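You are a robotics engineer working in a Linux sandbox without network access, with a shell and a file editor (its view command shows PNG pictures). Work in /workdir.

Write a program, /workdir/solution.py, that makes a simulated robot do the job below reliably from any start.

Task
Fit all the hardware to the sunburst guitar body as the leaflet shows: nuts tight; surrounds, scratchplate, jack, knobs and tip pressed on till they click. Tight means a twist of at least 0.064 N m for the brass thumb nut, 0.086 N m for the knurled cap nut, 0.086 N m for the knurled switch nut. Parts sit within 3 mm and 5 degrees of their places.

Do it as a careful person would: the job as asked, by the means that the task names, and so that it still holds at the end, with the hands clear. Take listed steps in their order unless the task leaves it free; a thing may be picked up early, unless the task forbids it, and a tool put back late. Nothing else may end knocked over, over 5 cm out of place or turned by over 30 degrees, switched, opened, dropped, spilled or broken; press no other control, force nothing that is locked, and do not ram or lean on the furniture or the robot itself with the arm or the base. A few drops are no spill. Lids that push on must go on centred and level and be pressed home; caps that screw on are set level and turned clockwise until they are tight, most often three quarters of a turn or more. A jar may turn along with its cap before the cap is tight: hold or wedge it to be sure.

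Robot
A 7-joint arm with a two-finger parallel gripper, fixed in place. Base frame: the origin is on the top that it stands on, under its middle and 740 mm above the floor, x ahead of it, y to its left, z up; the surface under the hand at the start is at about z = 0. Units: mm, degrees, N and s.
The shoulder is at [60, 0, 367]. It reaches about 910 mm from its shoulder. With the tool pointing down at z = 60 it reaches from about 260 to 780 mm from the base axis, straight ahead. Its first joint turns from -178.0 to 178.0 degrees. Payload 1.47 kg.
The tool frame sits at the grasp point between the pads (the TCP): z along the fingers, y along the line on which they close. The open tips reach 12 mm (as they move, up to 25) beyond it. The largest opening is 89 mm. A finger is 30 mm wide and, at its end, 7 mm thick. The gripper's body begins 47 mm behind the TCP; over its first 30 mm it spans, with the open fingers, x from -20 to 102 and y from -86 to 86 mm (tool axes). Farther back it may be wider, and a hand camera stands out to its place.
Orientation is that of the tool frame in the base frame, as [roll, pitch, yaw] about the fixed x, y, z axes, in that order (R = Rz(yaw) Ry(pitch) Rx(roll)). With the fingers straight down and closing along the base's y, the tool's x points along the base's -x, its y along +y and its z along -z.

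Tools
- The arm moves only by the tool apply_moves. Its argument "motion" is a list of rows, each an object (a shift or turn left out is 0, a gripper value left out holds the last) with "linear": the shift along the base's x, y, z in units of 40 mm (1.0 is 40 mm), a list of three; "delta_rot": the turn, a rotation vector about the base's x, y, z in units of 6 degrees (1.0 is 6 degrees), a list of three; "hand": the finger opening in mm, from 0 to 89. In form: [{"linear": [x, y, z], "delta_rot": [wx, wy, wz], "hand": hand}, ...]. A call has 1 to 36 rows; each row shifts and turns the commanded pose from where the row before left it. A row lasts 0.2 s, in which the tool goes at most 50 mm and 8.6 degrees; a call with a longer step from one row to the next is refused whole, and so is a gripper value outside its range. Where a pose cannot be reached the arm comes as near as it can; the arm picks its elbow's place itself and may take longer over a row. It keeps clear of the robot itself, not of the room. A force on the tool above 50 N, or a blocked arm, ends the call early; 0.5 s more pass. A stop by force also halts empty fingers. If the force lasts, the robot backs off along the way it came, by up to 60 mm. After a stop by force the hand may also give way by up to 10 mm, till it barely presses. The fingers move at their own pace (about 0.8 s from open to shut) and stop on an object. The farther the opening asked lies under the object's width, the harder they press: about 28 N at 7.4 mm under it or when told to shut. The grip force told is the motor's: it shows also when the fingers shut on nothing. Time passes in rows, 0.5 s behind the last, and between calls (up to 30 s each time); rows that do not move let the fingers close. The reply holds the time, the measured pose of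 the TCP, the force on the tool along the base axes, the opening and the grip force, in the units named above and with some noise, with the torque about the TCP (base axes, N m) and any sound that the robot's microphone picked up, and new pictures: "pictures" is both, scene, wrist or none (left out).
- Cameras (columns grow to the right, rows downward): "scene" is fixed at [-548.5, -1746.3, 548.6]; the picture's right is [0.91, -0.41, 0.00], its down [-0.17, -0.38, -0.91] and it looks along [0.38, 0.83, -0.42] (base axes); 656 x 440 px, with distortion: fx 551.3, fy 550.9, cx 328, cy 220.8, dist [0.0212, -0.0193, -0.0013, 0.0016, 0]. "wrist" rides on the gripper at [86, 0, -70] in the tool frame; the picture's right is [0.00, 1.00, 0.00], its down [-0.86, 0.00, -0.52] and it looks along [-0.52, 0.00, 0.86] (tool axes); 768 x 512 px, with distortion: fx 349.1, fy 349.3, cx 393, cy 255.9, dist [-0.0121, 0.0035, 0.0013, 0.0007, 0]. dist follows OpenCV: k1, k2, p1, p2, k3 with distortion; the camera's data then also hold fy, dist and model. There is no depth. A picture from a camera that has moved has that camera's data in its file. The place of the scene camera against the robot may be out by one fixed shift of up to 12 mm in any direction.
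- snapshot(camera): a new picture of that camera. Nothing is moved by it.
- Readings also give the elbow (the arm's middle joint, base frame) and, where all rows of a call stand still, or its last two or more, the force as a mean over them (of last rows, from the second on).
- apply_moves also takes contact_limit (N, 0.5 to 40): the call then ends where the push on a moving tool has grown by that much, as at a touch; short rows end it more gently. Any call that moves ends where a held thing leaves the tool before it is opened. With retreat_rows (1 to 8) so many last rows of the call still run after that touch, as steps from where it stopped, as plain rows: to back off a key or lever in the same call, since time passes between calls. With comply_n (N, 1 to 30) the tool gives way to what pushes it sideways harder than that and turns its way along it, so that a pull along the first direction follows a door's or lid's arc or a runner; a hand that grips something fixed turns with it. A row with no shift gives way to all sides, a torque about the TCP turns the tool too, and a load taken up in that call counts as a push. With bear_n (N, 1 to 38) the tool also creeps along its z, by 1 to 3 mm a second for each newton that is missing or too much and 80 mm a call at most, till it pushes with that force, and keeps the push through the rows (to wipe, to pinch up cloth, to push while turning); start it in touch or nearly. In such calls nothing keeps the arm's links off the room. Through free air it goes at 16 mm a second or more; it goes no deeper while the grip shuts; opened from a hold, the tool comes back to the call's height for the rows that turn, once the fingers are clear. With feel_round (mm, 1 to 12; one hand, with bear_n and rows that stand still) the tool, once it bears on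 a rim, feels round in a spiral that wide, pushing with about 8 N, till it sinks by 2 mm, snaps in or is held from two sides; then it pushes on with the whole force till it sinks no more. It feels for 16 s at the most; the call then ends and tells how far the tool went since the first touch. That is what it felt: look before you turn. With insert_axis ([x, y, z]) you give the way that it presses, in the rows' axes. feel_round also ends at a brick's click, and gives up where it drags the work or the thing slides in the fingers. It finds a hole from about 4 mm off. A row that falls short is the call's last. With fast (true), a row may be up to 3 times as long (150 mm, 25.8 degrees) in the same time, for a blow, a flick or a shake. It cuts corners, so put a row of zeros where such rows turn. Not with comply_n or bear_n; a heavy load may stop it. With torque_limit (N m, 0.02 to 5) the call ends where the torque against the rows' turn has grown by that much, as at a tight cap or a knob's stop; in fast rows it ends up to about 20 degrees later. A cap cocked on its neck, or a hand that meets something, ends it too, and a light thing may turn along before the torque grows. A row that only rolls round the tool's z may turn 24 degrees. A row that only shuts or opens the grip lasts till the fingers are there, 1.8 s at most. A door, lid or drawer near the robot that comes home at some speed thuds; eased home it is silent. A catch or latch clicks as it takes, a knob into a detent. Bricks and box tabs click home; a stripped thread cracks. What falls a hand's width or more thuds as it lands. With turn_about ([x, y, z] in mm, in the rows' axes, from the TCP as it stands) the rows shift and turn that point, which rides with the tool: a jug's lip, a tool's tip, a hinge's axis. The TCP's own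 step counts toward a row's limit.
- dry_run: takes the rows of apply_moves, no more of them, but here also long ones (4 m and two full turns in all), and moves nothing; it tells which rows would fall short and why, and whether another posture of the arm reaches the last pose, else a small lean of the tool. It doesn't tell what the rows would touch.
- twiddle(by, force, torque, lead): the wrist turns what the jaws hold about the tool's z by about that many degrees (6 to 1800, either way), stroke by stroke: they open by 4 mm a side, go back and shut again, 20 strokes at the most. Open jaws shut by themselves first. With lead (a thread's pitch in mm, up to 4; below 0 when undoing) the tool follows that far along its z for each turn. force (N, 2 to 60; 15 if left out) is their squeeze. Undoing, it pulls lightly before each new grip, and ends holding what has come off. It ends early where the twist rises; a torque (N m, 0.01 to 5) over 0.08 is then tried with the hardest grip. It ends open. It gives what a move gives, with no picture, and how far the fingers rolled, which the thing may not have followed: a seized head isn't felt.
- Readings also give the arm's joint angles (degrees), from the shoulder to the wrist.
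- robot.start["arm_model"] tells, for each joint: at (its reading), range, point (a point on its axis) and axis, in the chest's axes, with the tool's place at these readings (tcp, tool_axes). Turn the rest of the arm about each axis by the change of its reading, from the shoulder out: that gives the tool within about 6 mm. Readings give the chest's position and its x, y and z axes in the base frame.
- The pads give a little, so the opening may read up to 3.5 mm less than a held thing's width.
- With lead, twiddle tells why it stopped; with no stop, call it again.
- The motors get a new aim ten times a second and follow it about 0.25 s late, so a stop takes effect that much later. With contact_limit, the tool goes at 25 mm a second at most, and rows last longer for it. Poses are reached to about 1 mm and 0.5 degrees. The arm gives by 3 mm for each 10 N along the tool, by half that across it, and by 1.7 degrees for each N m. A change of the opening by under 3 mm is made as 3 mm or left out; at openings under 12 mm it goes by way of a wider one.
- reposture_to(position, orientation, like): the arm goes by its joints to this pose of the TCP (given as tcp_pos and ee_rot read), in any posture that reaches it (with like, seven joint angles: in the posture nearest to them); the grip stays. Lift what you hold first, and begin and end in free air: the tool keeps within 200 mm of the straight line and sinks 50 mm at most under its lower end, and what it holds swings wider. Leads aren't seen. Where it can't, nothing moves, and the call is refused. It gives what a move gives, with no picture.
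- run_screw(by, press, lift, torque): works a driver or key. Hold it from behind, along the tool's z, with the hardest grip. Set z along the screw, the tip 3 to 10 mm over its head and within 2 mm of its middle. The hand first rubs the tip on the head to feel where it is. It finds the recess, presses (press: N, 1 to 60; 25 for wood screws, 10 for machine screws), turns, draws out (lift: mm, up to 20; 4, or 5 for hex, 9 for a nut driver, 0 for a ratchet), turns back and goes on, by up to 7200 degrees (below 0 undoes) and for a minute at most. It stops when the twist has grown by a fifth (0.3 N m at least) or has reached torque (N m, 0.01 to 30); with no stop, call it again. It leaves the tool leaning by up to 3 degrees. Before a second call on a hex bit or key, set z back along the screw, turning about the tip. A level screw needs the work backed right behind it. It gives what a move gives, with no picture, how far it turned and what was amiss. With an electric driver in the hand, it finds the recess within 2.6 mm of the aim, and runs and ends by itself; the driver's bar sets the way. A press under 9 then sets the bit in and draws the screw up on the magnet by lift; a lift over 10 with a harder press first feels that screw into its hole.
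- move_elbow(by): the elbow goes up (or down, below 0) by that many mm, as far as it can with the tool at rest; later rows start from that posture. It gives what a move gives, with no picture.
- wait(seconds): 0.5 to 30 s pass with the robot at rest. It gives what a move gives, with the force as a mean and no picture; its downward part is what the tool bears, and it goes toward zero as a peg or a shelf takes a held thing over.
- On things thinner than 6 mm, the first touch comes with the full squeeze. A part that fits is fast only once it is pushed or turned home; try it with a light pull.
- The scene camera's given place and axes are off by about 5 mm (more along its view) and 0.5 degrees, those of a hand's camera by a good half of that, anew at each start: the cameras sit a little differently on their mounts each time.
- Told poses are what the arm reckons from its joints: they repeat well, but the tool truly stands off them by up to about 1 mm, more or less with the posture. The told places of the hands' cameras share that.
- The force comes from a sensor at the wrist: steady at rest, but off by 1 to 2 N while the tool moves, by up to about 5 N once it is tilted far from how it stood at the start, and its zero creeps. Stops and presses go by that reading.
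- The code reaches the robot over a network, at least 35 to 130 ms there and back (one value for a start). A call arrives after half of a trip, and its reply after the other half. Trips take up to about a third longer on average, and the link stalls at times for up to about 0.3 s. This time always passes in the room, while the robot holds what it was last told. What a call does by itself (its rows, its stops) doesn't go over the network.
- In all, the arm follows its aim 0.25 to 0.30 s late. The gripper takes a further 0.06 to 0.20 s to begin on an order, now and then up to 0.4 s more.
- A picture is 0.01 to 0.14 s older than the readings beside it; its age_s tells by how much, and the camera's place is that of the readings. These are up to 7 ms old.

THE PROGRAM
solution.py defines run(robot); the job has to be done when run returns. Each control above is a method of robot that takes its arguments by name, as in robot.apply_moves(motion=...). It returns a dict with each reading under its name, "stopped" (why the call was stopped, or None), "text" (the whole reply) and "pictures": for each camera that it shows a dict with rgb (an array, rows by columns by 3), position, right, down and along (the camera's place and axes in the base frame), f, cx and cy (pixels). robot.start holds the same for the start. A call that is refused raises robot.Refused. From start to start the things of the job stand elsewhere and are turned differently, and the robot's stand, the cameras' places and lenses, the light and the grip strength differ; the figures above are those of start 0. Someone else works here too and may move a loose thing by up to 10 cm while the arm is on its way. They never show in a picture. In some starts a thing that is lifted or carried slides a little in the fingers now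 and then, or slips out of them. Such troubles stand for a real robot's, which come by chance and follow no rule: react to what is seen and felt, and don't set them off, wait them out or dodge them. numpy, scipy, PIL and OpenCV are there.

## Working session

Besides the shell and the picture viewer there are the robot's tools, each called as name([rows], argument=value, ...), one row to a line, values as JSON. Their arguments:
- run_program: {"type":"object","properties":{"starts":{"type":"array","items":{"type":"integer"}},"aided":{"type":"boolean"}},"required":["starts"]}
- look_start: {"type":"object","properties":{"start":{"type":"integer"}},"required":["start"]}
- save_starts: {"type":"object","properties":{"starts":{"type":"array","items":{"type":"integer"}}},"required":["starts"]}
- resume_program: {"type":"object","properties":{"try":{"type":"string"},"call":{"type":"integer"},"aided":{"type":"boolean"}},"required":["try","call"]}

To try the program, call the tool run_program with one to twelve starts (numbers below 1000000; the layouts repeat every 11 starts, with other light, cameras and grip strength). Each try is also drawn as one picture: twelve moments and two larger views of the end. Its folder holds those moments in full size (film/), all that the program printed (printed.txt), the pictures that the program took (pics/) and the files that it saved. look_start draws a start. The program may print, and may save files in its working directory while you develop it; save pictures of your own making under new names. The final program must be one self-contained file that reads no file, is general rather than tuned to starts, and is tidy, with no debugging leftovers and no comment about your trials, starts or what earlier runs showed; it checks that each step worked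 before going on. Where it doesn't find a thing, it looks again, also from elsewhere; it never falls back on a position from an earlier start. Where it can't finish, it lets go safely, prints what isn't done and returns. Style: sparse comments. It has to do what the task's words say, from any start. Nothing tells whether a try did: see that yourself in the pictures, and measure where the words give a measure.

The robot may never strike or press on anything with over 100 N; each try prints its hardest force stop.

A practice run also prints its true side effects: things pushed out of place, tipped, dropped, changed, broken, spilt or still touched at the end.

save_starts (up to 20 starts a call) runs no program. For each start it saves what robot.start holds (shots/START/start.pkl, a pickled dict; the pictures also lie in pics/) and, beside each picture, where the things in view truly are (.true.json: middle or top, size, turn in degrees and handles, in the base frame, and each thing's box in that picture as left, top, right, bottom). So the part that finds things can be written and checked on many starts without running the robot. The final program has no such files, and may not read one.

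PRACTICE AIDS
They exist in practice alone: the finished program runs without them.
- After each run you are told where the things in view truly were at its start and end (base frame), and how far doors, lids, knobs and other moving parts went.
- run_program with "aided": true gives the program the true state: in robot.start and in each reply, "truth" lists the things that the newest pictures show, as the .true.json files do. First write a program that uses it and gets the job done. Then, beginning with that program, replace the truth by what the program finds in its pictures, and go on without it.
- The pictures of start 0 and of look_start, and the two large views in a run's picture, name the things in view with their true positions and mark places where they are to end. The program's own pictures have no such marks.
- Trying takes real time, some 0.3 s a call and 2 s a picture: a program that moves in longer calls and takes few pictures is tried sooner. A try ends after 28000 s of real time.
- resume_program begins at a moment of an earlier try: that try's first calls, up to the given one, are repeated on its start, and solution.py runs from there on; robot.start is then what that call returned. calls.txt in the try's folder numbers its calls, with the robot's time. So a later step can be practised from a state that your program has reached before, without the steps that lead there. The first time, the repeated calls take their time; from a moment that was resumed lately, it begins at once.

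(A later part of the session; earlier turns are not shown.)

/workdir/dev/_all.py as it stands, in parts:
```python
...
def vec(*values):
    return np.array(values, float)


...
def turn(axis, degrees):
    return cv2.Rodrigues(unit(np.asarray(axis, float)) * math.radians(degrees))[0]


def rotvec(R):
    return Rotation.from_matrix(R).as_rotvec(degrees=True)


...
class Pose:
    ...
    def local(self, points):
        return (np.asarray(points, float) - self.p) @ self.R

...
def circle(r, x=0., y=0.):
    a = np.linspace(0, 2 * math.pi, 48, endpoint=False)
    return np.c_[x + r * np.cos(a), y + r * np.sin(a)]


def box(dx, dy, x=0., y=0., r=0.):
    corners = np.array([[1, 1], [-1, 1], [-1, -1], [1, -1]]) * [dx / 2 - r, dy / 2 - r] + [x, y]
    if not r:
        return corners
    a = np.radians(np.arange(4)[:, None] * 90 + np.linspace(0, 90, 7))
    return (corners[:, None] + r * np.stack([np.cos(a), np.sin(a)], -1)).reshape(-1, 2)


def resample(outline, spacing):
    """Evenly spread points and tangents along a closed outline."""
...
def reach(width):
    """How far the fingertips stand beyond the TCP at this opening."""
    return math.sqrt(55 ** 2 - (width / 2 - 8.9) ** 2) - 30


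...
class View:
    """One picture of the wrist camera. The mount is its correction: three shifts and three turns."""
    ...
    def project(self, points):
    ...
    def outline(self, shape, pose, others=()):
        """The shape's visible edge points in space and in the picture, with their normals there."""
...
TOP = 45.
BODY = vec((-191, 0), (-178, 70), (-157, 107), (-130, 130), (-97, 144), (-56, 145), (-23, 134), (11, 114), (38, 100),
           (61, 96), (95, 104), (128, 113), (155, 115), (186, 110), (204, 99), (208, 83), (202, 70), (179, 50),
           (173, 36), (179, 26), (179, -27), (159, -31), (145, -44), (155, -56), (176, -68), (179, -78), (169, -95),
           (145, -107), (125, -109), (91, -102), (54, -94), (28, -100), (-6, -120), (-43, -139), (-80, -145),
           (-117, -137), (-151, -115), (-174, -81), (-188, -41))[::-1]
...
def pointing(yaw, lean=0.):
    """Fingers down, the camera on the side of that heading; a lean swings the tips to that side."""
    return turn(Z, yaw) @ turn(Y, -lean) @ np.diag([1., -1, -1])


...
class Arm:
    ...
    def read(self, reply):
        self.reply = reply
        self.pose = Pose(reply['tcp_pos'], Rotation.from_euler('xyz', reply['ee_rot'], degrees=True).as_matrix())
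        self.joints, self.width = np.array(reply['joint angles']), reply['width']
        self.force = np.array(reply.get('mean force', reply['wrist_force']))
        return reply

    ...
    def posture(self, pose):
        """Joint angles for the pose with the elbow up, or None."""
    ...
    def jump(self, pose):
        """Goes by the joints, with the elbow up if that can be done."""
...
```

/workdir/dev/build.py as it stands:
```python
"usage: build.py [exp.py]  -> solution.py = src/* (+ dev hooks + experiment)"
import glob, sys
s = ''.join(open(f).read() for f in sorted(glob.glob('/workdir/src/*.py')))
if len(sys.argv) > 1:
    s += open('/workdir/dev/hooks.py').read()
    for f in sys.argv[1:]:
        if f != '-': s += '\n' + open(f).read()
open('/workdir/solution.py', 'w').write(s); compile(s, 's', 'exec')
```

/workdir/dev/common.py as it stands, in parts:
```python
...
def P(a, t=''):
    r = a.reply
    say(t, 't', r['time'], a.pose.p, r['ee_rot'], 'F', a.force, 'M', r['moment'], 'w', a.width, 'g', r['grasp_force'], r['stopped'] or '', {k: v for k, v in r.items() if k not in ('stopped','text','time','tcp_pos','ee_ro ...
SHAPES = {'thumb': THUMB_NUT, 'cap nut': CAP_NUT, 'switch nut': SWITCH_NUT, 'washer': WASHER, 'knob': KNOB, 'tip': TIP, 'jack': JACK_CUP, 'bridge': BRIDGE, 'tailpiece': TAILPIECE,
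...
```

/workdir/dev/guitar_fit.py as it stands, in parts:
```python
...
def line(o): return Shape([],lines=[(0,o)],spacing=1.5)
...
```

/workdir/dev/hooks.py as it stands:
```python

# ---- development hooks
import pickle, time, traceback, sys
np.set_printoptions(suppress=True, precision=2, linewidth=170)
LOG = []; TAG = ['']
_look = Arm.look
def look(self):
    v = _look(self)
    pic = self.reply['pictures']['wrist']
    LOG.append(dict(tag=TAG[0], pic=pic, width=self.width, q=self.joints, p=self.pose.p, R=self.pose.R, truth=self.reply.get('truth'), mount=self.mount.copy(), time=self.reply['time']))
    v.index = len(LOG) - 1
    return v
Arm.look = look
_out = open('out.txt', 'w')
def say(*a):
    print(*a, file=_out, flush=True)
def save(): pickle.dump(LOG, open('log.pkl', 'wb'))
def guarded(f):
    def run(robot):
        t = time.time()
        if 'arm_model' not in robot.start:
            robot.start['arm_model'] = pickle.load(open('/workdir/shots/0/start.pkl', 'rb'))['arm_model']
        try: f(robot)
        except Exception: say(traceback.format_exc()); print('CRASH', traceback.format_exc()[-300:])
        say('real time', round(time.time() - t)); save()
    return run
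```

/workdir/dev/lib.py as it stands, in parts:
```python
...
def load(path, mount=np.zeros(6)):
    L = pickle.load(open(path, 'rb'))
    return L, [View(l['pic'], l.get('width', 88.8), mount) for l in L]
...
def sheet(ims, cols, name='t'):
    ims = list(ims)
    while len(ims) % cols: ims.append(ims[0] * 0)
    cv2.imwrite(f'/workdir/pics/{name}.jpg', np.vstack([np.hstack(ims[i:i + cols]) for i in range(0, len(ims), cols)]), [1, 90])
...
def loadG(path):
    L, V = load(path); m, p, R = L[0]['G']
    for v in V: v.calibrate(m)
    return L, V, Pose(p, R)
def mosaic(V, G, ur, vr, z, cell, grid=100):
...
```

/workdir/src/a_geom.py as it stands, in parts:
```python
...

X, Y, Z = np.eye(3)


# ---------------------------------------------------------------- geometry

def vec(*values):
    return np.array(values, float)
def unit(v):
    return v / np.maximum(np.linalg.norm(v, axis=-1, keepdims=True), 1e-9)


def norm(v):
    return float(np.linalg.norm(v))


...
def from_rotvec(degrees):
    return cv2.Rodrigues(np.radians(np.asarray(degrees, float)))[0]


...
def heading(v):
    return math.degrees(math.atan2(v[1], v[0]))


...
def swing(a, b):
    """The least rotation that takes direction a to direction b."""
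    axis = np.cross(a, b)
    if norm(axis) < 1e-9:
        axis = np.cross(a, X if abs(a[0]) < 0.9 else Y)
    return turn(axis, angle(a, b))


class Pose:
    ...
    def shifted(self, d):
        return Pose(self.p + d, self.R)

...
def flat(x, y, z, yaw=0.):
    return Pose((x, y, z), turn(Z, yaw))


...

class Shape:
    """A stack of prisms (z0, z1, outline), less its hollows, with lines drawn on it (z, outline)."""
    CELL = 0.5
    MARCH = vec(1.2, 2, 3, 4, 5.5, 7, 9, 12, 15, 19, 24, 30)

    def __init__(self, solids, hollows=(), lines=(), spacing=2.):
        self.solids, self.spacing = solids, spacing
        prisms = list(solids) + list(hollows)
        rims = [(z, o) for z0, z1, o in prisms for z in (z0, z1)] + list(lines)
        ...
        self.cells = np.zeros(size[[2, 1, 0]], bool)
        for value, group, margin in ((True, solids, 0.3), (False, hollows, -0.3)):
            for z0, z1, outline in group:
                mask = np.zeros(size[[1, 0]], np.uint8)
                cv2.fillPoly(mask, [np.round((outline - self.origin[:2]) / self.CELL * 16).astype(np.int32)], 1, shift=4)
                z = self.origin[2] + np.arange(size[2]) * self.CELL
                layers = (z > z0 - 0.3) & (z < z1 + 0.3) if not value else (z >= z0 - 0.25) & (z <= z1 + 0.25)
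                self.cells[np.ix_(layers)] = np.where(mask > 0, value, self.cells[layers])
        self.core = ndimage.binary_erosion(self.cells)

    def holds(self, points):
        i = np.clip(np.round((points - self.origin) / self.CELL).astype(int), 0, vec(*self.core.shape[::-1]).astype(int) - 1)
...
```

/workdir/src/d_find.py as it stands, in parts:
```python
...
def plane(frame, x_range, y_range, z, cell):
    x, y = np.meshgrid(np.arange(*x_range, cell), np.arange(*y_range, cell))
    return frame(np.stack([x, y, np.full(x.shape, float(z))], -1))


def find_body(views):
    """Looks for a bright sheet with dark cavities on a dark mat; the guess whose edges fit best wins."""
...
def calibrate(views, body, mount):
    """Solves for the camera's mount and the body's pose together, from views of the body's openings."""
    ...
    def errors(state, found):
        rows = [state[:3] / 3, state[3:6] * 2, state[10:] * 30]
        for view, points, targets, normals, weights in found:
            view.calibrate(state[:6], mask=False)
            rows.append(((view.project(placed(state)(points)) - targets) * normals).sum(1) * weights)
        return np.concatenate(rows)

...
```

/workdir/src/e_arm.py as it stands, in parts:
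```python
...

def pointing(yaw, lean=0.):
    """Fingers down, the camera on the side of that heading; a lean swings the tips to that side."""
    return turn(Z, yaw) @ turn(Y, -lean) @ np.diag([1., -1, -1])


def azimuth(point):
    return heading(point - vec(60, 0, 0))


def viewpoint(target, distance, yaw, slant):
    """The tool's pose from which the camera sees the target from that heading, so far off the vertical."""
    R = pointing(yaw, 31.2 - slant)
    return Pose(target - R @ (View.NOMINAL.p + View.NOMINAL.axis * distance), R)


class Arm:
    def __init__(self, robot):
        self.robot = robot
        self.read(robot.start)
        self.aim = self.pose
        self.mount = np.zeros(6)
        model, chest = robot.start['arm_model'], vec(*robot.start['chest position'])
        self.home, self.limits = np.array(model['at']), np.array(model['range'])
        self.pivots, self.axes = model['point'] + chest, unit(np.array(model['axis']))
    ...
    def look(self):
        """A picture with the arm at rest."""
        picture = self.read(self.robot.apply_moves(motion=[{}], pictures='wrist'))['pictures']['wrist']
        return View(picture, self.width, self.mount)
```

```bash
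cd /workdir; cat runs/015_start2/out.txt | grep -v '^down\|^up' | cut -c1-300
```

```text
brass thumb nut [206.3  -83.43  10.  ] -85.24624543881771 0.7103739472200583
      out of reach, approached as far as the arm can: row 2 (row 2: the arm would meet the robot's body; short by 10.0 mm and 0.0 degrees)
shut t 262.9 [209.9 -85.4 130.2] [179.7, 0.6, -45.0] F [ 0.1  -0.37 -0.07] M [0.07, 0.05, -0.01] w 0.0 g 19.8 
held [ -2.68   0.52 120.24] [ -2.51   0.85 120.24] 0.0768869954039032
g [ 0.44 -0.58  0.  ] 0.8958669987459219 held [ 0.08 -1.69  0.  ] 0.14588291528803668
touch t 275.6 [373.9 310.  171.3] [180.0, -0.2, 0.0] F [-0.1 -0.5  0.2] M [0.07, 0.01, 0.0] w 0.0 g 20.3 
    rel [ 0.3  -0.09  5.59]
tw t 277.7 [374.  310.  171.4] [180.0, -0.2, 0.0] F [-0.1  -0.5   0.15] M [0.07, 0.0, 0.0] w 0.0 g 19.7 STOP
      fingers rolled: 0.0 | strokes: 0 | stopped: the jaws are shut, and hold nothing
   truth [([207.0, -84.0, 13.0], -85.0, 0), ([298.0, 312.0, 51.0], -36.0, 0)]
guitar tailpiece [365.89  13.71   0.  ] -90.01918153929637 0.6942202347211294
shut t 295.6 [365.9  14.3  28.1] [-179.8, -0.1, 0.2] F [-0.24 -0.4  -0.01] M [0.03, -0.03, -0.01] w 18.0 g 27.9 
held [-0.06  0.69 28.1 ] [-0.22 -0.39 28.1 ] 0.5646049381159188
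g [ 0.12 -1.04  0.  ] 0.7635907766740075 held [-0.14 -0.   -0.  ] 0.5487980809447901
touch t 309.2 [334.6 356.3  75.8] [179.9, -0.3, 0.1] F [ 0.1 -0.3  0. ] M [0.11, -0.04, 0.01] w 18.0 g 28.3 STOP
      stopped in row 14: touch
    rel [0.02 0.21 2.29]
   truth [([335.0, 357.0, 55.0], -90.0, 0)]
guitar bridge [578.73 -49.36   0.  ] -49.26266020706401 0.8431480888755828
shut t 324.9 [578.6 -49.8  27.8] [-179.9, -0.1, 40.9] F [-0.16 -0.63 -0.23] M [0.11, -0.01, 0.0] w 13.3 g 27.7 
held [ 0.33 -0.2  27.8 ] [-0.1  -0.44 27.8 ] 0.6637882967695258
g [ 0.46 -0.69  0.  ] 0.8423513976600046 held [-0.24 -0.12  0.  ] 0.7173946919414298
touch t 336.4 [335.1 310.   81.4] [-179.9, 0.2, 0.1] F [-0.1 -0.6  0.2] M [0.12, -0.01, 0.0] w 12.7 g 27.6 STOP
      stopped in row 11: touch
    rel [ 0.05 -0.18  8.11]
   truth [([335.0, 311.0, 58.0], -90.0, 5)]
knurled cap nut [251.43 -85.49  10.  ] -106.39613213100715 0.4147677203248826
shut t 351.4 [252.2 -89.1  45. ] [179.1, -0.1, -0.6] F [-5.61 -8.2  22.51] M [-0.24, 0.09, -0.08] w 13.9 g 28.2 
held [-0.87 -4.15 34.94] [-0.67 -4.75 34.94] 0.06846334507429705
g [ 0.68 -0.95  0.  ] 0.7610745105071506 held [-2.56 -1.45 -0.01] 0.18334262383025546
touch t 361.4 [297.  351.   94.6] [179.8, -0.1, -0.2] F [-0.1 -0.9 -0.1] M [0.15, 0.0, -0.02] w 0.0 g 22.8 
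    rel [-0.07  0.53 14.21]
tw t 363.5 [297.  351.   94.7] [179.9, -0.1, -0.2] F [-0.02 -0.86 -0.15] M [0.13, 0.01, -0.02] w 0.0 g 22.7 STOP
      fingers rolled: 0.0 | strokes: 0 | stopped: the jaws are shut, and hold nothing
   truth [([253.0, -90.0, 16.0], -106.0, 0), ([257.0, -127.0, 16.0], -97.0, 0)]
black humbucker [274.27 679.41   0.  ] 120.08131454227635 0.5261109820382368
shut t 379.7 [274.8 679.9  40.4] [-179.8, 0.1, 30.0] F [-0.3  -0.74  0.1 ] M [0.1, -0.02, -0.01] w 38.1 g 27.8 
held [-0.64  0.3  40.4 ] [-2.75 -0.06 40.41] 0.3975190166027305
g [ 0.31 -0.64  0.  ] 0.731707021416506 held [-0.18  0.12 -0.  ] 0.4542151247621791
touch t 390.1 [338.2 267.5  85.1] [-179.9, 0.0, 0.0] F [-0.5 -0.7  0.5] M [0.1, -0.06, 0.0] w 38.1 g 27.4 STOP
      stopped in row 5: touch
    rel [ 0.77  0.67 -0.87]
feel t 395.9 [334.7 266.5  69.1] [179.8, 0.3, -0.1] F [-0.31 -0.32  4.75] M [0.13, 0.02, 0.05] w 38.1 g 27.8 STOP
      the tool went since the first touch: [-3.2, -0.6, -15.5] | stopped in row 4: it sank and bears again, or is held from two sides; the commanded pose is now the measured one
    rel [ -2.94  -0.53 -16.85]
   truth [([334.0, 267.0, 42.0], 90.0, 0)]
cream pickup surround [403.61 550.42   0.  ] -178.8183553197693 0.7101088010379956
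shut t 412.5 [404.4 549.6  25.8] [-180.0, 0.0, 91.3] F [-0.16 -0.42  0.31] M [0.08, 0.0, 0.0] w 45.9 g 27.8 
held [ 0.84 -0.77 25.8 ] [ 0.18 -0.24 25.8 ] 0.43091418699959705
g [ 0.19 -0.5   0.  ] 0.696083158925641 held [-0.66 -0.24  0.  ] 0.4714690393595231
touch t 424.4 [334.8 267.   72.3] [180.0, 0.0, 0.1] F [-0.4 -0.6  0.7] M [0.09, 0.0, -0.01] w 45.9 g 27.6 STOP
      stopped in row 8: touch
    rel [-0.06  0.5   0.94]
press 10 t 425.8 [334.8 267.3  72.2] [180.0, -0.1, 0.1] F [-3.05 -3.17  9.87] M [0.07, 0.03, -0.01] w 45.9 g 28.2 
    rel [-0.01  0.8   0.84]
press 20 t 427.2 [335.1 267.4  72. ] [180.0, -0.1, 0.1] F [-5.85 -6.03 19.81] M [-0.02, 0.1, -0.02] w 45.9 g 28.0 
    rel [0.29 0.9  0.64]
press 30 t 428.5 [334.6 267.   70.7] [179.8, 0.0, 0.1] F [-7.92 -8.08 27.43] M [-0.18, 0.21, 0.0] w 45.9 g 27.8 
      heard: snap
    rel [-0.26  0.41 -0.66]
press 38 t 429.6 [335.3 266.9  68.4] [179.9, 0.0, 0.2] F [-8.08 -8.73 31.06] M [0.09, 0.06, 0.0] w 45.9 g 27.4 STOP
      stops so far: 1, the hardest at 56 N | stopped in row 3: the force on the tool passed its limit at 56 N (the readings are from after the stop); the commanded pose is now the measured one
    rel [ 0.44  0.35 -2.96]
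   truth [([335.0, 268.0, 49.0], 90.0, 0)]
real time 183
```

```bash
cd /workdir
python3 - <<'E'
exec(open('/workdir/dev/lib.py').read())
L,V,G=loadG('runs/011_start2/log.pkl')
I=Pose((0,0,45))
im=mosaic([v for i,v in enumerate(V) if i<11],I,(-100,620),(-330,330),10,1.0,50)
a=V[11].rgb[:,:,::-1]; a=cv2.resize(a,(660*768//512*2//3,440)); a=np.vstack([a,np.zeros((220,a.shape[1],3),'u1')])
cv2.imwrite('pics/t.jpg',(255*(np.hstack([im,a])/255.)**.7).astype('u1'))
print(L[11]['p'],L[11]['q'])
E
```

```text
[ 149.8 -135.1   76.4] [  59.2  -50.5 -102.8  163.9  102.5  -48.6  -93. ]
```

View /workdir/pics/t.jpg

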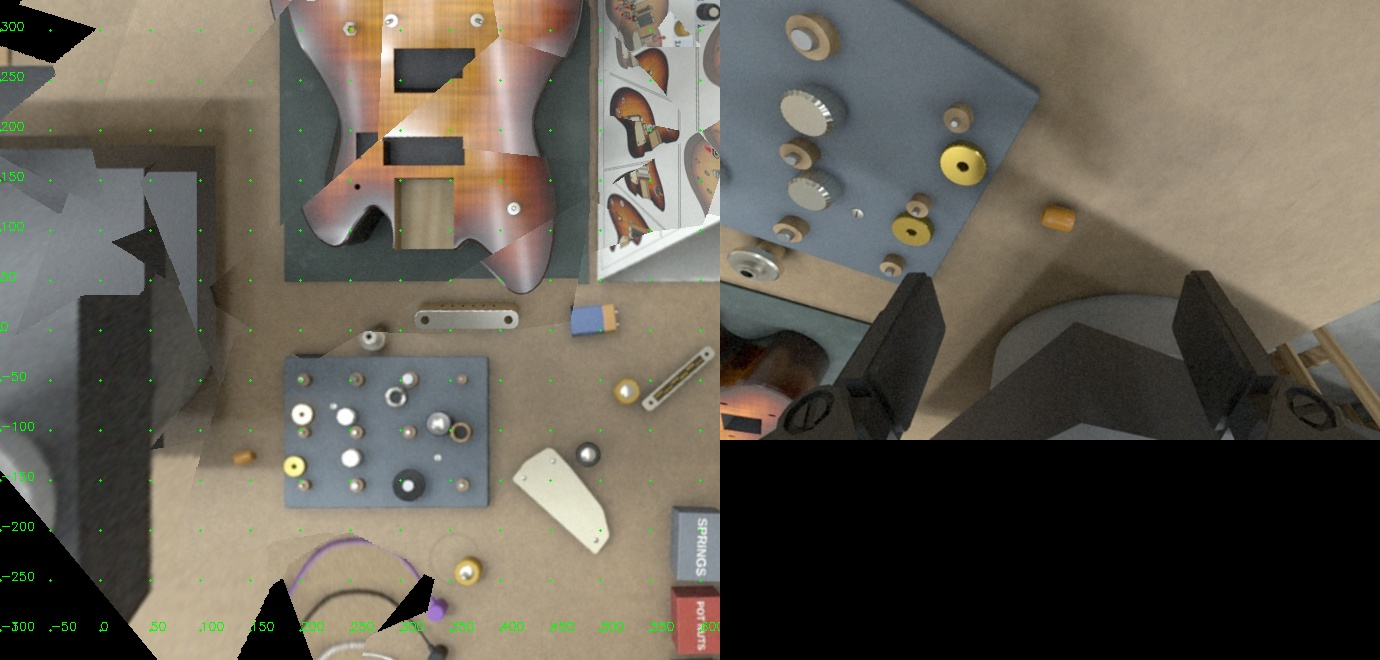

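```bash
cd /workdir; cat > dev/x7.py <<'E'
import re
def dry(a, poses, hand=None):
    rows = []; s = a.aim
    for p in poses:
        rows.append({'linear': ((p.p - s.p) / 40).tolist(), 'delta_rot': (rotvec(p.R @ s.R.T) / 6).tolist()}); s = p
    if hand is not None: rows[0]['hand'] = hand
    return a.robot.dry_run(motion=rows)
@guarded
def run(robot):
    a = Arm(robot); rng = np.random.default_rng(0); D = []; n = 0
    for az in (-100, -70, -40, -10, 20, 50, 70, 90, 110):
        c = vec(60, 0, 0); d = turn(Z, az) @ X
        if not a.jump(Pose(c + d * 380 + [0, 0, 330], pointing(az))): say('no', az); continue
        for i in range(50):
            z = rng.choice([28, 40, 70, 70, 110, 170]); yaw = az + rng.uniform(-110, 110); lean = rng.choice([0, 0, 0, 0, -12, -25, 25]); b = az + rng.uniform(-15, 15); e = turn(Z, b) @ X
            R = pointing(yaw, lean); w = float(rng.choice([25, 25, 89]))
            p0 = Pose(c + e * 400 + [0, 0, z], R); p1 = Pose(c + e * 60 + [0, 0, z], R)
            t0 = time.time(); r = dry(a, [p0, p1], w)
            D.append(dict(az=b, z=z, yaw=yaw, lean=lean, w=w, text=r['text'], q=a.joints))
            if i < 1: say(round(time.time() - t0, 2), r['text'])
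    LOG.append(D); LOG.append(robot.start['arm_model']); LOG.append(robot.start['chest position'])
E
python3 dev/build.py dev/common.py dev/x7.py
```

```text
(no output)
```

run_program(starts=[2], aided=true)

```text
start 2: the program ran to its end; ended at 46 s after 459 calls; force stops 0; side effects: none; picture: runs/016_start2/film.png
truly, at the start (base frame, mm): guitar bridge middle [580.0, -50.0, 7.0], turned -49.0 degrees; guitar tailpiece middle [367.0, 14.0, 7.0], turned -90.0 degrees; nickel humbucker middle [183.0, 563.0, 13.0], turned -166.0 degrees; black humbucker middle [274.0, 681.0, 13.0], turned 120.0 degrees; blue block battery middle [496.0, 9.0, 9.0], turned 6.0 degrees; black switch washer middle [313.0, -154.0, 18.0], turned -90.0 degrees; knurled cap nut middle [253.0, -87.0, 16.0], turned -106.0 degrees; brass thumb nut middle [199.0, -135.0, 13.0], turned -87.0 degrees; knurled cap nut middle [257.0, -127.0, 16.0], turned -97.0 degrees; cream scratchplate middle [470.0, -168.0, 7.0], turned 138.0 degrees; knurled switch nut middle [300.0, -68.0, 14.0], turned -94.0 degrees; amber switch tip middle [144.0, -127.0, 6.0], turned -165.0 degrees; gold volume knob middle [528.0, -62.0, 8.0], turned 23.0 degrees; gold volume knob middle [369.0, -241.0, 8.0], turned 86.0 degrees; black tone knob middle [489.0, -125.0, 8.0], turned 26.0 degrees; black tone knob middle [344.0, -94.0, 18.0], turned 94.0 degrees
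truly, at the end (base frame, mm): guitar bridge middle [580.0, -50.0, 7.0], turned -49.0 degrees; guitar tailpiece middle [367.0, 14.0, 7.0], turned -90.0 degrees; nickel humbucker middle [183.0, 563.0, 13.0], turned -166.0 degrees; black humbucker middle [274.0, 681.0, 13.0], turned 120.0 degrees; blue block battery middle [496.0, 9.0, 9.0], turned 6.0 degrees; black switch washer middle [313.0, -154.0, 18.0], turned -90.0 degrees; brass thumb nut middle [207.0, -84.0, 13.0], turned -85.0 degrees; knurled cap nut middle [253.0, -87.0, 16.0], turned -106.0 degrees; brass thumb nut middle [199.0, -135.0, 13.0], turned -87.0 degrees; knurled cap nut middle [257.0, -127.0, 16.0], turned -97.0 degrees; cream scratchplate middle [470.0, -168.0, 7.0], turned 138.0 degrees; knurled switch nut middle [300.0, -68.0, 14.0], turned -94.0 degrees; amber switch tip middle [144.0, -127.0, 6.0], turned -165.0 degrees; gold volume knob middle [528.0, -62.0, 8.0], turned 23.0 degrees; gold volume knob middle [369.0, -241.0, 8.0], turned 86.0 degrees; black tone knob middle [489.0, -125.0, 8.0], turned 26.0 degrees
```

```bash
cd /workdir; cat runs/016_start2/out.txt | cut -c1-420 | head -24; tail -1 runs/016_start2/out.txt
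```

```text
0.33 would fall short: row 2 (row 2: the arm would meet the robot's body; short by 90.0 mm and 0.0 degrees; no clear posture reaches the last pose from here)
0.47 would fall short: row 2 (row 2: the arm would meet the robot's body; short by 85.0 mm and 0.0 degrees; no clear posture reaches the last pose from here)
0.37 would fall short: row 2 (row 2: joint 4 at its end (1 is at the shoulder); short by 117.0 mm and 0.0 degrees; no clear posture reaches the last pose from here)
0.43 would fall short: row 2 (row 2: the arm would meet the robot's body; short by 46.0 mm and 0.0 degrees; no clear posture reaches the last pose from here)
0.42 would fall short: row 2 (row 2: joint 4 at its end (1 is at the shoulder); short by 128.0 mm and 0.0 degrees; no clear posture reaches the last pose from here)
0.41 would fall short: row 2 (row 2: the arm would meet the robot's body; short by 234.0 mm and 0.0 degrees; no clear posture reaches the last pose from here)
0.36 would fall short: row 2 (row 2: the arm would meet the robot's body; short by 184.0 mm and 0.0 degrees; no clear posture reaches the last pose from here)
0.28 would fall short: row 2 (row 2: the arm would meet the robot's body; short by 188.0 mm and 0.0 degrees; no clear posture reaches the last pose from here)
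0.28 would fall short: row 2 (row 2: the arm would meet the robot's body; short by 290.0 mm and 0.0 degrees; no clear posture reaches the last pose from here)
real time 176
real time 176
```

```bash
cd /workdir; cat > dev/v4.py <<'E'
exec(open('/workdir/dev/lib.py').read())
import re, collections
D,model,chest=pickle.load(open('runs/016_start2/log.pkl','rb'))
class Rb: start=dict(arm_model=model,**{'chest position':chest,'joint angles':model['at']},tcp_pos=[0,0,0],ee_rot=[0,0,0],width=88,wrist_force=[0,0,0])
a=Arm(Rb)
print(collections.Counter(re.sub(r'[\d.]+ mm|[\d.]+ deg','',d['text'])[:110] for d in D))
out=[]
for d in D:
    m=re.search(r'row 2: ([^;]*); short by ([\d.]+) mm and ([\d.]+)',d['text'])
    if not m or 'row 1' in d['text']: continue
    r=60+float(m[2]); p=Pose(vec(60,0,0)+turn(Z,d['az'])@X*r+[0,0,d['z']],pointing(d['yaw'],d['lean']))
    q=a.posture(p); d.update(r=r,why=m[1][:9],pose=(p.p,p.R),qq=q); out.append(d)
pickle.dump(out,open('dev/reach.pkl','wb'))
im=np.full((900,1300,3),255,'u1')
for k,zs in enumerate(((28,40),(70,))):
  for d in out:
    if d['lean']==0 and d['z'] in zs:
        p=d['pose'][0]; c=lambda p:(int(220+k*650+p[0]*1.2),int(520-p[1]*1.2))
        col=(0,0,255) if 'joint' in d['why'] else (255,0,0) if d['w']<50 else (0,160,0)
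        cv2.circle(im,c(p),3,col,-1); cv2.line(im,c(p),c(p+d['pose'][1][:,0]*15),col)
  cv2.rectangle(im,c((-135,-100)),c((140,215)),(0,0,0)); cv2.circle(im,c((60,0)),int(190*1.2),(200,200,200)); cv2.circle(im,c((60,0)),3,(0,0,0))
cv2.imwrite('pics/t.jpg',im[100:800])
for d in sorted(out,key=lambda d:(d['lean'],d['z'],d['az'])):
    if -115<d['az']<-55 and d['lean']==0 and d['z'] in (28,70,170): print(d['z'],round(d['az']),round(d['yaw']-d['az']),d['w'],d['r'],d['why'],d['qq'] if d['qq'] is None else d['qq'].round())
E
python3 dev/v4.py
```

```text
Counter({"would fall short: row 2 (row 2: the arm would meet the robot's body; short by  and rees; no clear posture reac": 363, 'would fall short: row 2 (row 2: joint 4 at its end (1 is at the shoulder); short by  and rees; no clear postur': 38, 'would fall short: row 2 (row 2: joint 2, 4 at its end (1 is at the shoulder); short by  and rees; no clear pos': 36, "would fall short: row 1, 2 (row 1: the arm would meet the robot's body; short by  and rees; no clear posture r": 13})
28 -114 65 25.0 210.0 the arm w [-114.   20.    0.  175.    0.  -15.  -65.]
28 -114 -7 89.0 197.0 the arm w [-114.   20.    0.  178.    0.  -18.    7.]
28 -104 84 25.0 221.0 the arm w [-104.   19.    0.  174.    0.  -13.  -84.]
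28 -103 -44 25.0 212.0 the arm w [-103.   20.    0.  175.    0.  -15.   44.]
28 -96 33 25.0 183.0 the arm w None
28 -95 -34 25.0 192.0 the arm w [-95.  20.   0. 178.   0. -18.  34.]
28 -94 45 89.0 194.0 the arm w [-94.  20.   0. 178.   0. -18. -45.]
28 -90 10 89.0 160.0 the arm w None
28 -81 65 89.0 218.0 the arm w [-81.  19.   0. 174.   0. -14. -65.]
28 -75 79 25.0 225.0 the arm w [-75.  19.   0. 173.   0. -12. -79.]
28 -64 32 25.0 186.0 the arm w None
28 -61 -7 25.0 183.0 the arm w None
28 -61 8 25.0 183.0 the arm w None
70 -114 -30 25.0 206.0 the arm w None
70 -102 -32 89.0 198.0 joint 4 a None
70 -90 84 25.0 194.0 the arm w None
70 -88 -15 25.0 159.0 the arm w None
70 -87 -26 89.0 168.0 the arm w None
70 -87 31 89.0 177.0 the arm w None
70 -86 -17 89.0 157.0 the arm w None
70 -86 -40 89.0 178.0 the arm w None
70 -81 30 25.0 181.0 the arm w None
70 -79 107 25.0 197.0 joint 4 a None
70 -76 86 89.0 198.0 joint 4 a None
70 -73 -82 25.0 200.0 joint 4 a None
70 -72 -92 25.0 203.0 joint 4 a None
70 -68 -93 89.0 207.0 the arm w None
70 -67 14 89.0 134.0 the arm w None
70 -64 31 89.0 153.0 the arm w None
70 -63 -114 89.0 212.0 the arm w [-63.   1.   0. 179.   0.   0. 114.]
70 -58 43 25.0 156.0 the arm w None
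70 -56 46 25.0 154.0 the arm w None
170 -108 73 89.0 198.0 the arm w None
170 -96 -4 25.0 198.0 the arm w None
170 -89 -52 25.0 197.0 the arm w None
170 -87 -98 89.0 197.0 the arm w None
170 -86 86 25.0 198.0 the arm w None
170 -80 117 25.0 181.0 the arm w None
170 -63 -101 25.0 159.0 joint 2,  None
170 -58 29 89.0 159.0 joint 2,  None
170 -56 -31 89.0 159.0 joint 2,  None
```

View /workdir/pics/t.jpg

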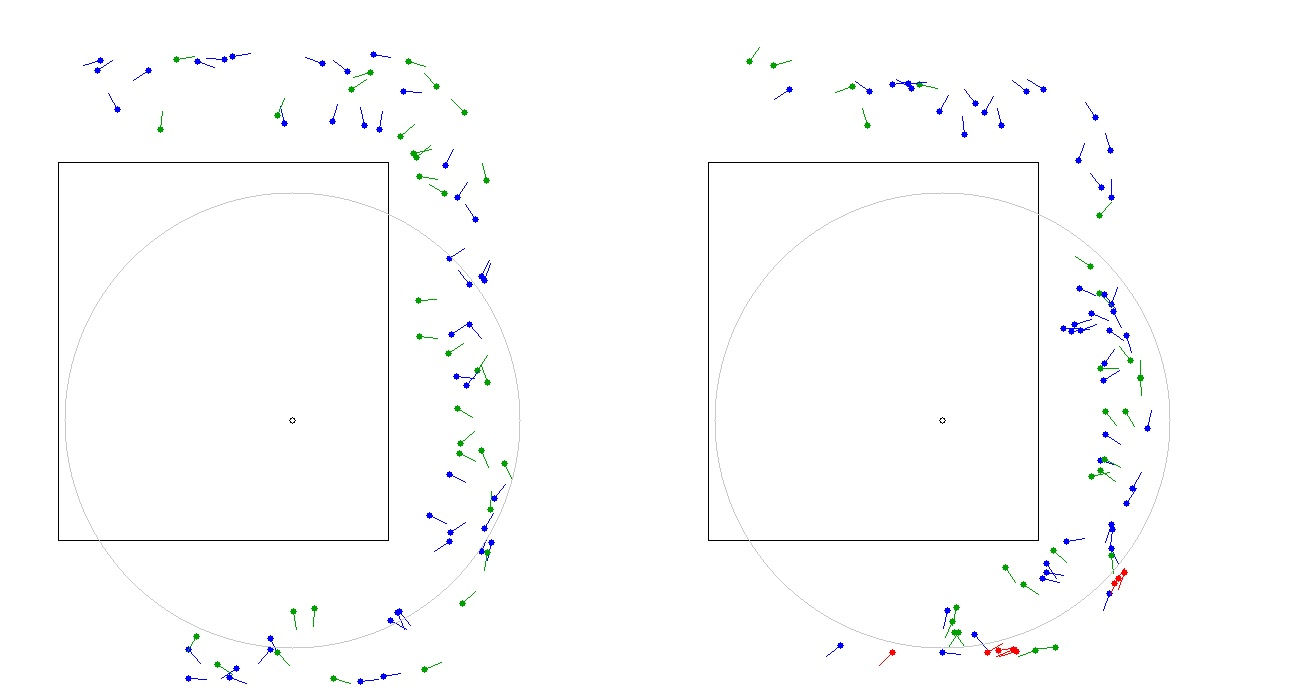

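```bash
cd /workdir
python3 - <<'E'
exec(open('/workdir/dev/lib.py').read())
ims=[]
def draw(v):
    im=(255*(v.rgb[:,:,::-1]/255.)**.55).astype('u1').copy()
    def poly(o,z,c):
        p,_=resample(o,3.); P=np.c_[p,np.full(len(p),z)]; ok=v.pose.local(P)[:,2]>20
        for q in v.project(P)[ok]: cv2.circle(im,(int(q[0]),int(q[1])),1,c,-1)
    poly(box(275,345,2.5,42.5),102,(0,0,255)); poly(box(275,345,2.5,42.5),70,(0,255,255)); poly(circle(140),0,(0,255,0))
    return cv2.resize(im,(690,460))
L,V,G=loadG('runs/011_start2/log.pkl')
ims=[draw(V[i]) for i in (11,10,0)]
L,V,G=loadG('runs/009_start3/log.pkl'); ims.append(draw(V[0]))
sheet(ims,2)
E
```

```text
(no output)
```

View /workdir/pics/t.jpg

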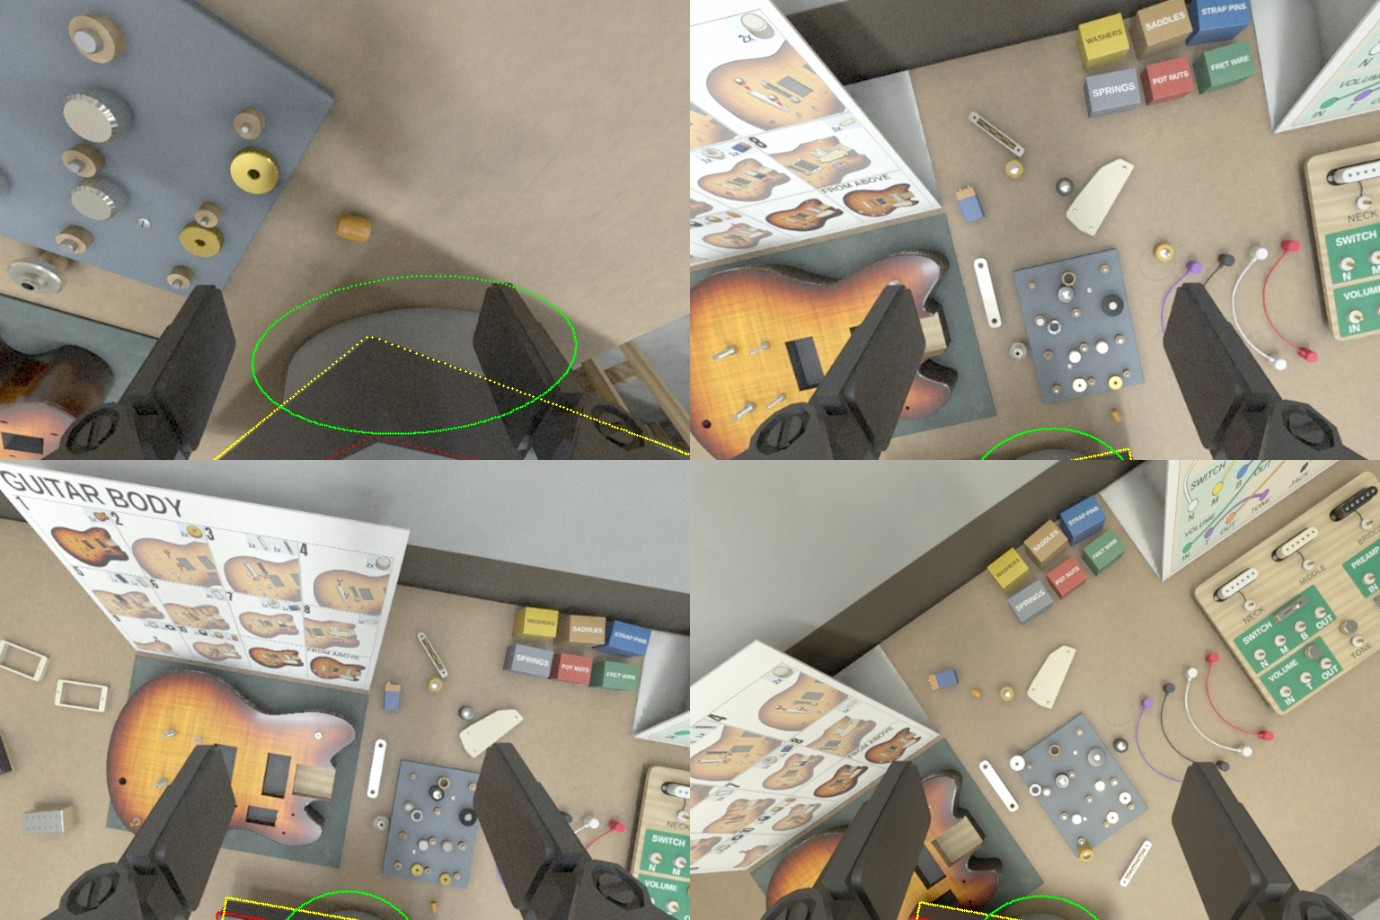

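```bash
cd /workdir
python3 - <<'E'
s=open('/workdir/src/a_geom.py').read()
s=s.replace('''        self.core = ndimage.binary_erosion(self.cells)
''','''        self.core = ndimage.binary_erosion(self.cells)
        self.skin = np.vstack([prism(z0, z1, outline, 2.) for z0, z1, outline in solids] or [self.points])
''')
s=s.replace('''class Shape:''','''def inside(outline, spacing, inset=0.):
    """A grid of points within an outline."""
    low, high = outline.min(0), outline.max(0)
    grid = np.stack(np.meshgrid(*[np.arange(a + spacing / 2, b, spacing) for a, b in zip(low, high)]), -1).reshape(-1, 2)
    contour = outline.astype(np.float32)
    return grid[np.array([cv2.pointPolygonTest(contour, tuple(p), True) > inset for p in grid], bool)]


def level(points, z):
    return np.c_[points, np.full(len(points), float(z))]


def prism(z0, z1, outline, spacing):
    """Points on the top and the walls of a prism."""
    rim = resample(outline, spacing)[0]
    walls = [level(rim, z) for z in np.linspace(z0, z1, 2 + int((z1 - z0) / spacing / 2))]
    return np.vstack(walls + [level(inside(outline, 2 * spacing), z1)])


class Shape:''')
open('/workdir/src/a_geom.py','w').write(s)
s=open('/workdir/src/e_arm.py').read()
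s=s.replace('''def pointing(''','''SHOULDER = vec(60, 0, 367)
STAND = np.vstack([prism(70, 102, box(275, 345, 2.5, 42.5), 4), prism(0, 70, circle(120), 12),
                   prism(102, 460, circle(72, 60, 0), 15), prism(102, 900, circle(32, -102, 168), 15)])


def pointing(''',1)
s=s.replace("return heading(point - vec(60, 0, 0))","return heading(point - SHOULDER)")
s=s.replace('''class Arm:''','''def finger_boxes(width, shut=None):
    """Lower and upper corners of the blocks that one finger fills as it closes from width to shut."""
    shut = width if shut is None else shut
    tip, inner, outer = reach(min(max(shut, 18), width)), shut / 2, width / 2
    return vec([(-15, inner, tip - 20), (15, outer + 7, tip)], [(-15.5, inner, tip - 44), (15.5, outer + 13, tip - 16)])


def hand_boxes(width):
    return vec([(-19, 0, -50), (19, width / 2 + 23, reach(width) - 42)], [(-22, 0, -80), (102, 50, -52)],
               [(-22, 0, -80), (22, min(86, width / 2 + 50), -40)], [(-40, 0, -150), (102, 55, -77)],
               [(-46, 0, -290), (46, 46, -150)])


def box_gap(points, boxes):
    """How far the nearest point lies outside the boxes and their mirror images; below zero, how deep inside."""
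    if not len(points):
        return 99.
    q = np.c_[points[:, 0], np.abs(points[:, 1]), points[:, 2]].astype(np.float32)
    gap = 99.
    for low, high in boxes.astype(np.float32):
        out = np.maximum(low - q, q - high)
        depth = np.maximum(np.maximum(out[:, 0], out[:, 1]), out[:, 2])
        gap = min(gap, depth.min())
    return float(gap)


def box_corners(boxes):
    return vec(*[corner for low, high in boxes for corner in itertools.product(*zip(low, high))] * 2) * np.repeat(
        [[1, 1, 1], [1, -1, 1]], 8 * len(boxes), 0)


def polar(pose):
    """Azimuth, radius and height of the tool, and its roll and lean as seen from the shoulder."""
    side = azimuth(pose.p)
    R = turn(Z, -side) @ pose.R
    lean = swing(-Z, R[:, 2])
    return np.r_[side, norm((pose.p - SHOULDER)[:2]), pose.p[2], heading((lean.T @ R)[:, 0]), rotvec(lean)[:2]]


def from_polar(values):
    side, radius, z, roll, *lean = values
    return flat(*SHOULDER[:2], 0, side) @ Pose((radius, 0, z), from_rotvec([*lean, 0]) @ pointing(roll))


def stretch(pose):
    """Distance from the shoulder to the wrist."""
    behind = pose.p - 247 * pose.axis - SHOULDER
    outward = unit(np.cross(pose.axis, np.cross(behind, Z)))
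    return norm(behind - 76 * outward)


def in_reach(pose):
    return 142 < stretch(pose) < 632 and abs(polar(pose)[3]) < 165 and abs(azimuth(pose.p)) < 165


class Arm:''')
open('/workdir/src/e_arm.py','w').write(s)
E
cat > src/f_bench.py <<'E'


# ---------------------------------------------------------------- the bench
# Its frame is that of the guitar as first found, lowered to the bench top.

WALL = 356.
BENCH_TOP = ((-450, 640), (-420, 350))


def easel(x0, x1):
    x, t = np.meshgrid(np.linspace(x0, x1, 45), np.linspace(0, 1, 35))
    face = np.stack([x, 161 + 193 * t, 268 * t], -1)
    return np.vstack([face.reshape(-1, 3)] + [face[::2, i] * [1, 1, k] for i in (0, -1) for k in (0.1, 0.3, 0.5, 0.7, 0.85)])


FURNITURE = np.vstack([easel(-205, 219), easel(690, 1100), prism(0, 45, box(240, 125, 562, 298), 8),
                       prism(0, 60, box(300, 330, 875, -10), 15)])
BODY_SKIN = prism(-TOP + 3, 0, BODY, 3)


class Bench:
    def __init__(self, arm):
        self.arm = arm
        self.frame = self.body = None
        self.fixed = STAND
        self.views = []

    def settle(self, body):
        self.body, self.frame = body, flat(*body.p[:2], 0, body.yaw)
        self.fixed = np.vstack([STAND, self.frame(FURNITURE)])

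    def bulk(self):
        """Points on the big things, the guitar counted with its hardware."""
        if self.body is None:
            return self.fixed
        return np.vstack([self.fixed, self.body(BODY_SKIN[::3] + [0, 0, 30])])

    def hand_gap(self, pose, width, cloud):
        boxes = np.vstack([hand_boxes(width), finger_boxes(width)])
        near = cloud[np.linalg.norm(cloud - pose([0, 0, -110]), axis=1) < 230]
        corners = pose(box_corners(boxes[:5]))
        wall = 99 if self.frame is None else WALL - self.frame.local(corners)[:, 1].max()
        return min(box_gap(pose.local(near), boxes), corners[:, 2].min(), wall)

    def route(self, goal, low):
        """Poses that lead to the goal round the shoulder, no lower than needed."""
        cloud, start, end = self.bulk(), polar(self.arm.aim), polar(goal)
        steps = max(2, math.ceil(np.abs((end - start) / (5, 40, 1e9, 15, 8, 8)).max()))
        share = np.linspace(0, 1, steps + 1)[:, None]
        for lift, bulge in sorted(itertools.product(range(0, 241, 30), (0, 50, 100, -50)), key=lambda a: a[0] + abs(a[1])):
            values = start + (end - start) * share
            values[:, 1] += bulge * np.sin(math.pi * share[:, 0]) ** 0.5
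            values[:, 2] = np.maximum(values[:, 2], min(start[2], end[2], low) + lift)
            values[:, 2] = np.maximum(values[:, 2], low)
            poses = [from_polar(v) for v in values]
            if all(138 < stretch(pose) < 636 and self.hand_gap(pose, self.arm.width, cloud) > 8 for pose in poses[1:-1]):
                return poses + [goal]
        return None

    def travel(self, goal, low=95.):
        poses = self.route(goal, low)
        return bool(poses and self.arm.move(*poses))

    def in_sight(self, eye, target):
        cloud, way = self.fixed, unit(eye - target)
        along = (cloud - target) @ way
        between = (along > 15) & (along < norm(eye - target))
        return not (np.linalg.norm(cloud[between] - target - along[between, None] * way, axis=1) < 14).any()

    def vantage(self, target, distance, wishes):
        """The first of the wished (roll, slant) pairs from which the arm can look at the target."""
        cloud = self.bulk()
        for roll, slant in wishes:
            pose = viewpoint(target, distance, azimuth(target) + roll, slant)
            if (in_reach(pose) and self.hand_gap(pose, self.arm.width, cloud) > 15
                    and self.in_sight(pose(View.NOMINAL.p), target)):
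                return pose
        return None

    def look_at(self, target, distance, wishes):
        pose = self.vantage(target, distance, wishes)
        if pose is not None and self.travel(pose):
            return self.arm.look()
        return None

    def survey(self):
        """Pictures of the whole bench top, as far as the arm reaches."""
        spots = plane(self.frame, (-370, 560), (-340, 300), 0, 150).reshape(-1, 3)
        local = self.frame.local(spots)
        radius = np.linalg.norm((spots - SHOULDER)[:, :2], axis=1)
        spots = spots[((np.abs(local[:, 0]) > 190) | (local[:, 1] < -170)) & (radius > 110) & (radius < 800)]
        wishes = [(roll, slant) for slant in (15, 25, 5, 35, -8, 45, -20) for roll in (0, 30, -30, 60, -60)]
        spots = sorted(spots, key=azimuth, reverse=azimuth(self.arm.pose.p) > azimuth(self.frame.p))
        views = [self.look_at(spot, 270, wishes) for spot in spots]
        return [view for view in views if view]

    def find_guitar(self):
        arm, views, body = self.arm, [], None
        arm.move(arm.pose.shifted(Z * (430 - arm.pose.p[2])))
        for sides in ((10, 60), (35, -30, 100), (-80, 130)):
            for side in sides:
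                if arm.jump(viewpoint(SHOULDER * [1, 1, 0] + turn(Z, side) @ X * 440, 560, side, 0)):
                    views.append(arm.look())
            body = find_body(views)
            if body:
                break
        if not body:
            raise GiveUp('the guitar body is not to be seen')
        self.settle(body)
        views = []
        for distance, roll, slant in ((290, -100, 31), (230, -50, 20), (300, 0, 40), (330, 0, 8), (230, 50, 20), (290, 100, 31)):
            views.append(self.look_at(body([30, 0, 0]), distance, [(roll * k, slant + more) for k in (1, 0.7) for more in (0, -10, 10)]))
        arm.mount, body, _ = calibrate([view for view in views if view], body, arm.mount)
        self.settle(body)
E
python3 - <<'E'
s=open('/workdir/src/a_geom.py').read()
s=s.replace('''X, Y, Z = np.eye(3)
''','''X, Y, Z = np.eye(3)


class GiveUp(Exception):
    pass
''',1)
open('/workdir/src/a_geom.py','w').write(s)
s=open('/workdir/src/d_find.py').read()
s=s.replace("rows = [state[:3] / 3, state[3:6] * 2, state[10:] * 30]","rows = [state[:3] / 3, state[3:6] * 2, state[10:] * 30, (state[8:9] - TOP) * 2]")
open('/workdir/src/d_find.py','w').write(s)
E
cat > dev/x8.py <<'E'
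_move = Arm.move
def move(self, *poses, **k):
    ok = _move(self, *poses, **k)
    if not ok or abs(self.joints[2]) > 40 or abs(self.joints[4]) > 60: say('move', ok, poses[-1].p, self.joints, self.reply['text'][-0:].count('reach') and [l for l in self.reply['text'].split('\n') if 'reach' in l])
    return ok
Arm.move = move
@guarded
def run(robot):
    a = Arm(robot); b = Bench(a); TAG[0] = 'cal'
    b.find_guitar(); say('G', a.mount, b.body.p, b.body.yaw, len(LOG), a.reply['time']); LOG[0]['G'] = (a.mount, b.body.p, b.body.R)
    TAG[0] = 'survey'; V = b.survey(); say(len(V), a.reply['time'])
E
python3 dev/build.py dev/common.py dev/x8.py
python3 - <<'E'
import time; t=time.time()
exec(open('/workdir/dev/lib.py').read()); print(time.time()-t, len(STAND),len(FURNITURE),len(BODY_SKIN))
print(stretch(Pose((255,0,70),pointing(0))), stretch(Pose((780,0,60),pointing(0))), polar(Pose((300,200,70),pointing(80,20))), from_polar(polar(Pose((300,200,70),pointing(80,20)))).R-pointing(80,20))
E
```

```text
0.5386083126068115 4433 4440 6016
275.5739465188972 798.2581036231327 [ 39.81 312.41  70.    40.19  12.91 -15.28] [[-0.  0. -0.]
 [ 0.  0.  0.]
 [ 0.  0.  0.]]
```

run_program(starts=[3], aided=true)

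```text
start 3: the program ran to its end; ended at 100 s after 57 calls; force stops 0; side effects: none; picture: runs/017_start3/film.png
truly, at the start (base frame, mm): guitar bridge middle [230.0, -130.0, 7.0], turned 68.0 degrees; guitar tailpiece middle [320.0, 128.0, 7.0], turned -45.0 degrees; black humbucker middle [-145.0, 383.0, 13.0], turned -22.0 degrees; blue block battery middle [484.0, 258.0, 9.0], turned 116.0 degrees; black switch washer middle [401.0, -29.0, 18.0], turned -45.0 degrees; brass thumb nut middle [340.0, -89.0, 13.0], turned -41.0 degrees; knurled cap nut middle [354.0, -42.0, 16.0], turned -62.0 degrees; cream pickup surround middle [-264.0, 354.0, 4.0], turned 80.0 degrees; cream scratchplate middle [527.0, 75.0, 7.0], turned 167.0 degrees; knurled switch nut middle [327.0, 65.0, 14.0], turned -45.0 degrees; amber switch tip middle [471.0, 196.0, 6.0], turned 65.0 degrees; gold volume knob middle [481.0, 143.0, 8.0], turned -28.0 degrees; gold volume knob middle [239.0, -38.0, 21.0], turned 45.0 degrees; black tone knob middle [427.0, -68.0, 8.0], turned 138.0 degrees; black tone knob middle [351.0, 23.0, 18.0], turned -160.0 degrees; round jack cup middle [369.0, 103.0, 21.0], turned 17.0 degrees
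truly, at the end (base frame, mm): guitar bridge middle [230.0, -130.0, 7.0], turned 68.0 degrees; guitar tailpiece middle [320.0, 128.0, 7.0], turned -45.0 degrees; blue block battery middle [484.0, 258.0, 9.0], turned 116.0 degrees; black switch washer middle [401.0, -29.0, 18.0], turned -45.0 degrees; brass thumb nut middle [304.0, -74.0, 13.0], turned -40.0 degrees; knurled cap nut middle [292.0, -13.0, 16.0], turned -52.0 degrees; brass thumb nut middle [340.0, -89.0, 13.0], turned -41.0 degrees; knurled cap nut middle [354.0, -42.0, 16.0], turned -62.0 degrees; cream pickup surround middle [-264.0, 354.0, 4.0], turned 80.0 degrees; cream scratchplate middle [527.0, 75.0, 7.0], turned 167.0 degrees; knurled switch nut middle [327.0, 65.0, 14.0], turned -45.0 degrees; amber switch tip middle [471.0, 196.0, 6.0], turned 65.0 degrees; gold volume knob middle [481.0, 143.0, 8.0], turned -28.0 degrees; gold volume knob middle [239.0, -38.0, 21.0], turned 45.0 degrees; black tone knob middle [427.0, -68.0, 8.0], turned 138.0 degrees; black tone knob middle [351.0, 23.0, 18.0], turned -160.0 degrees
```

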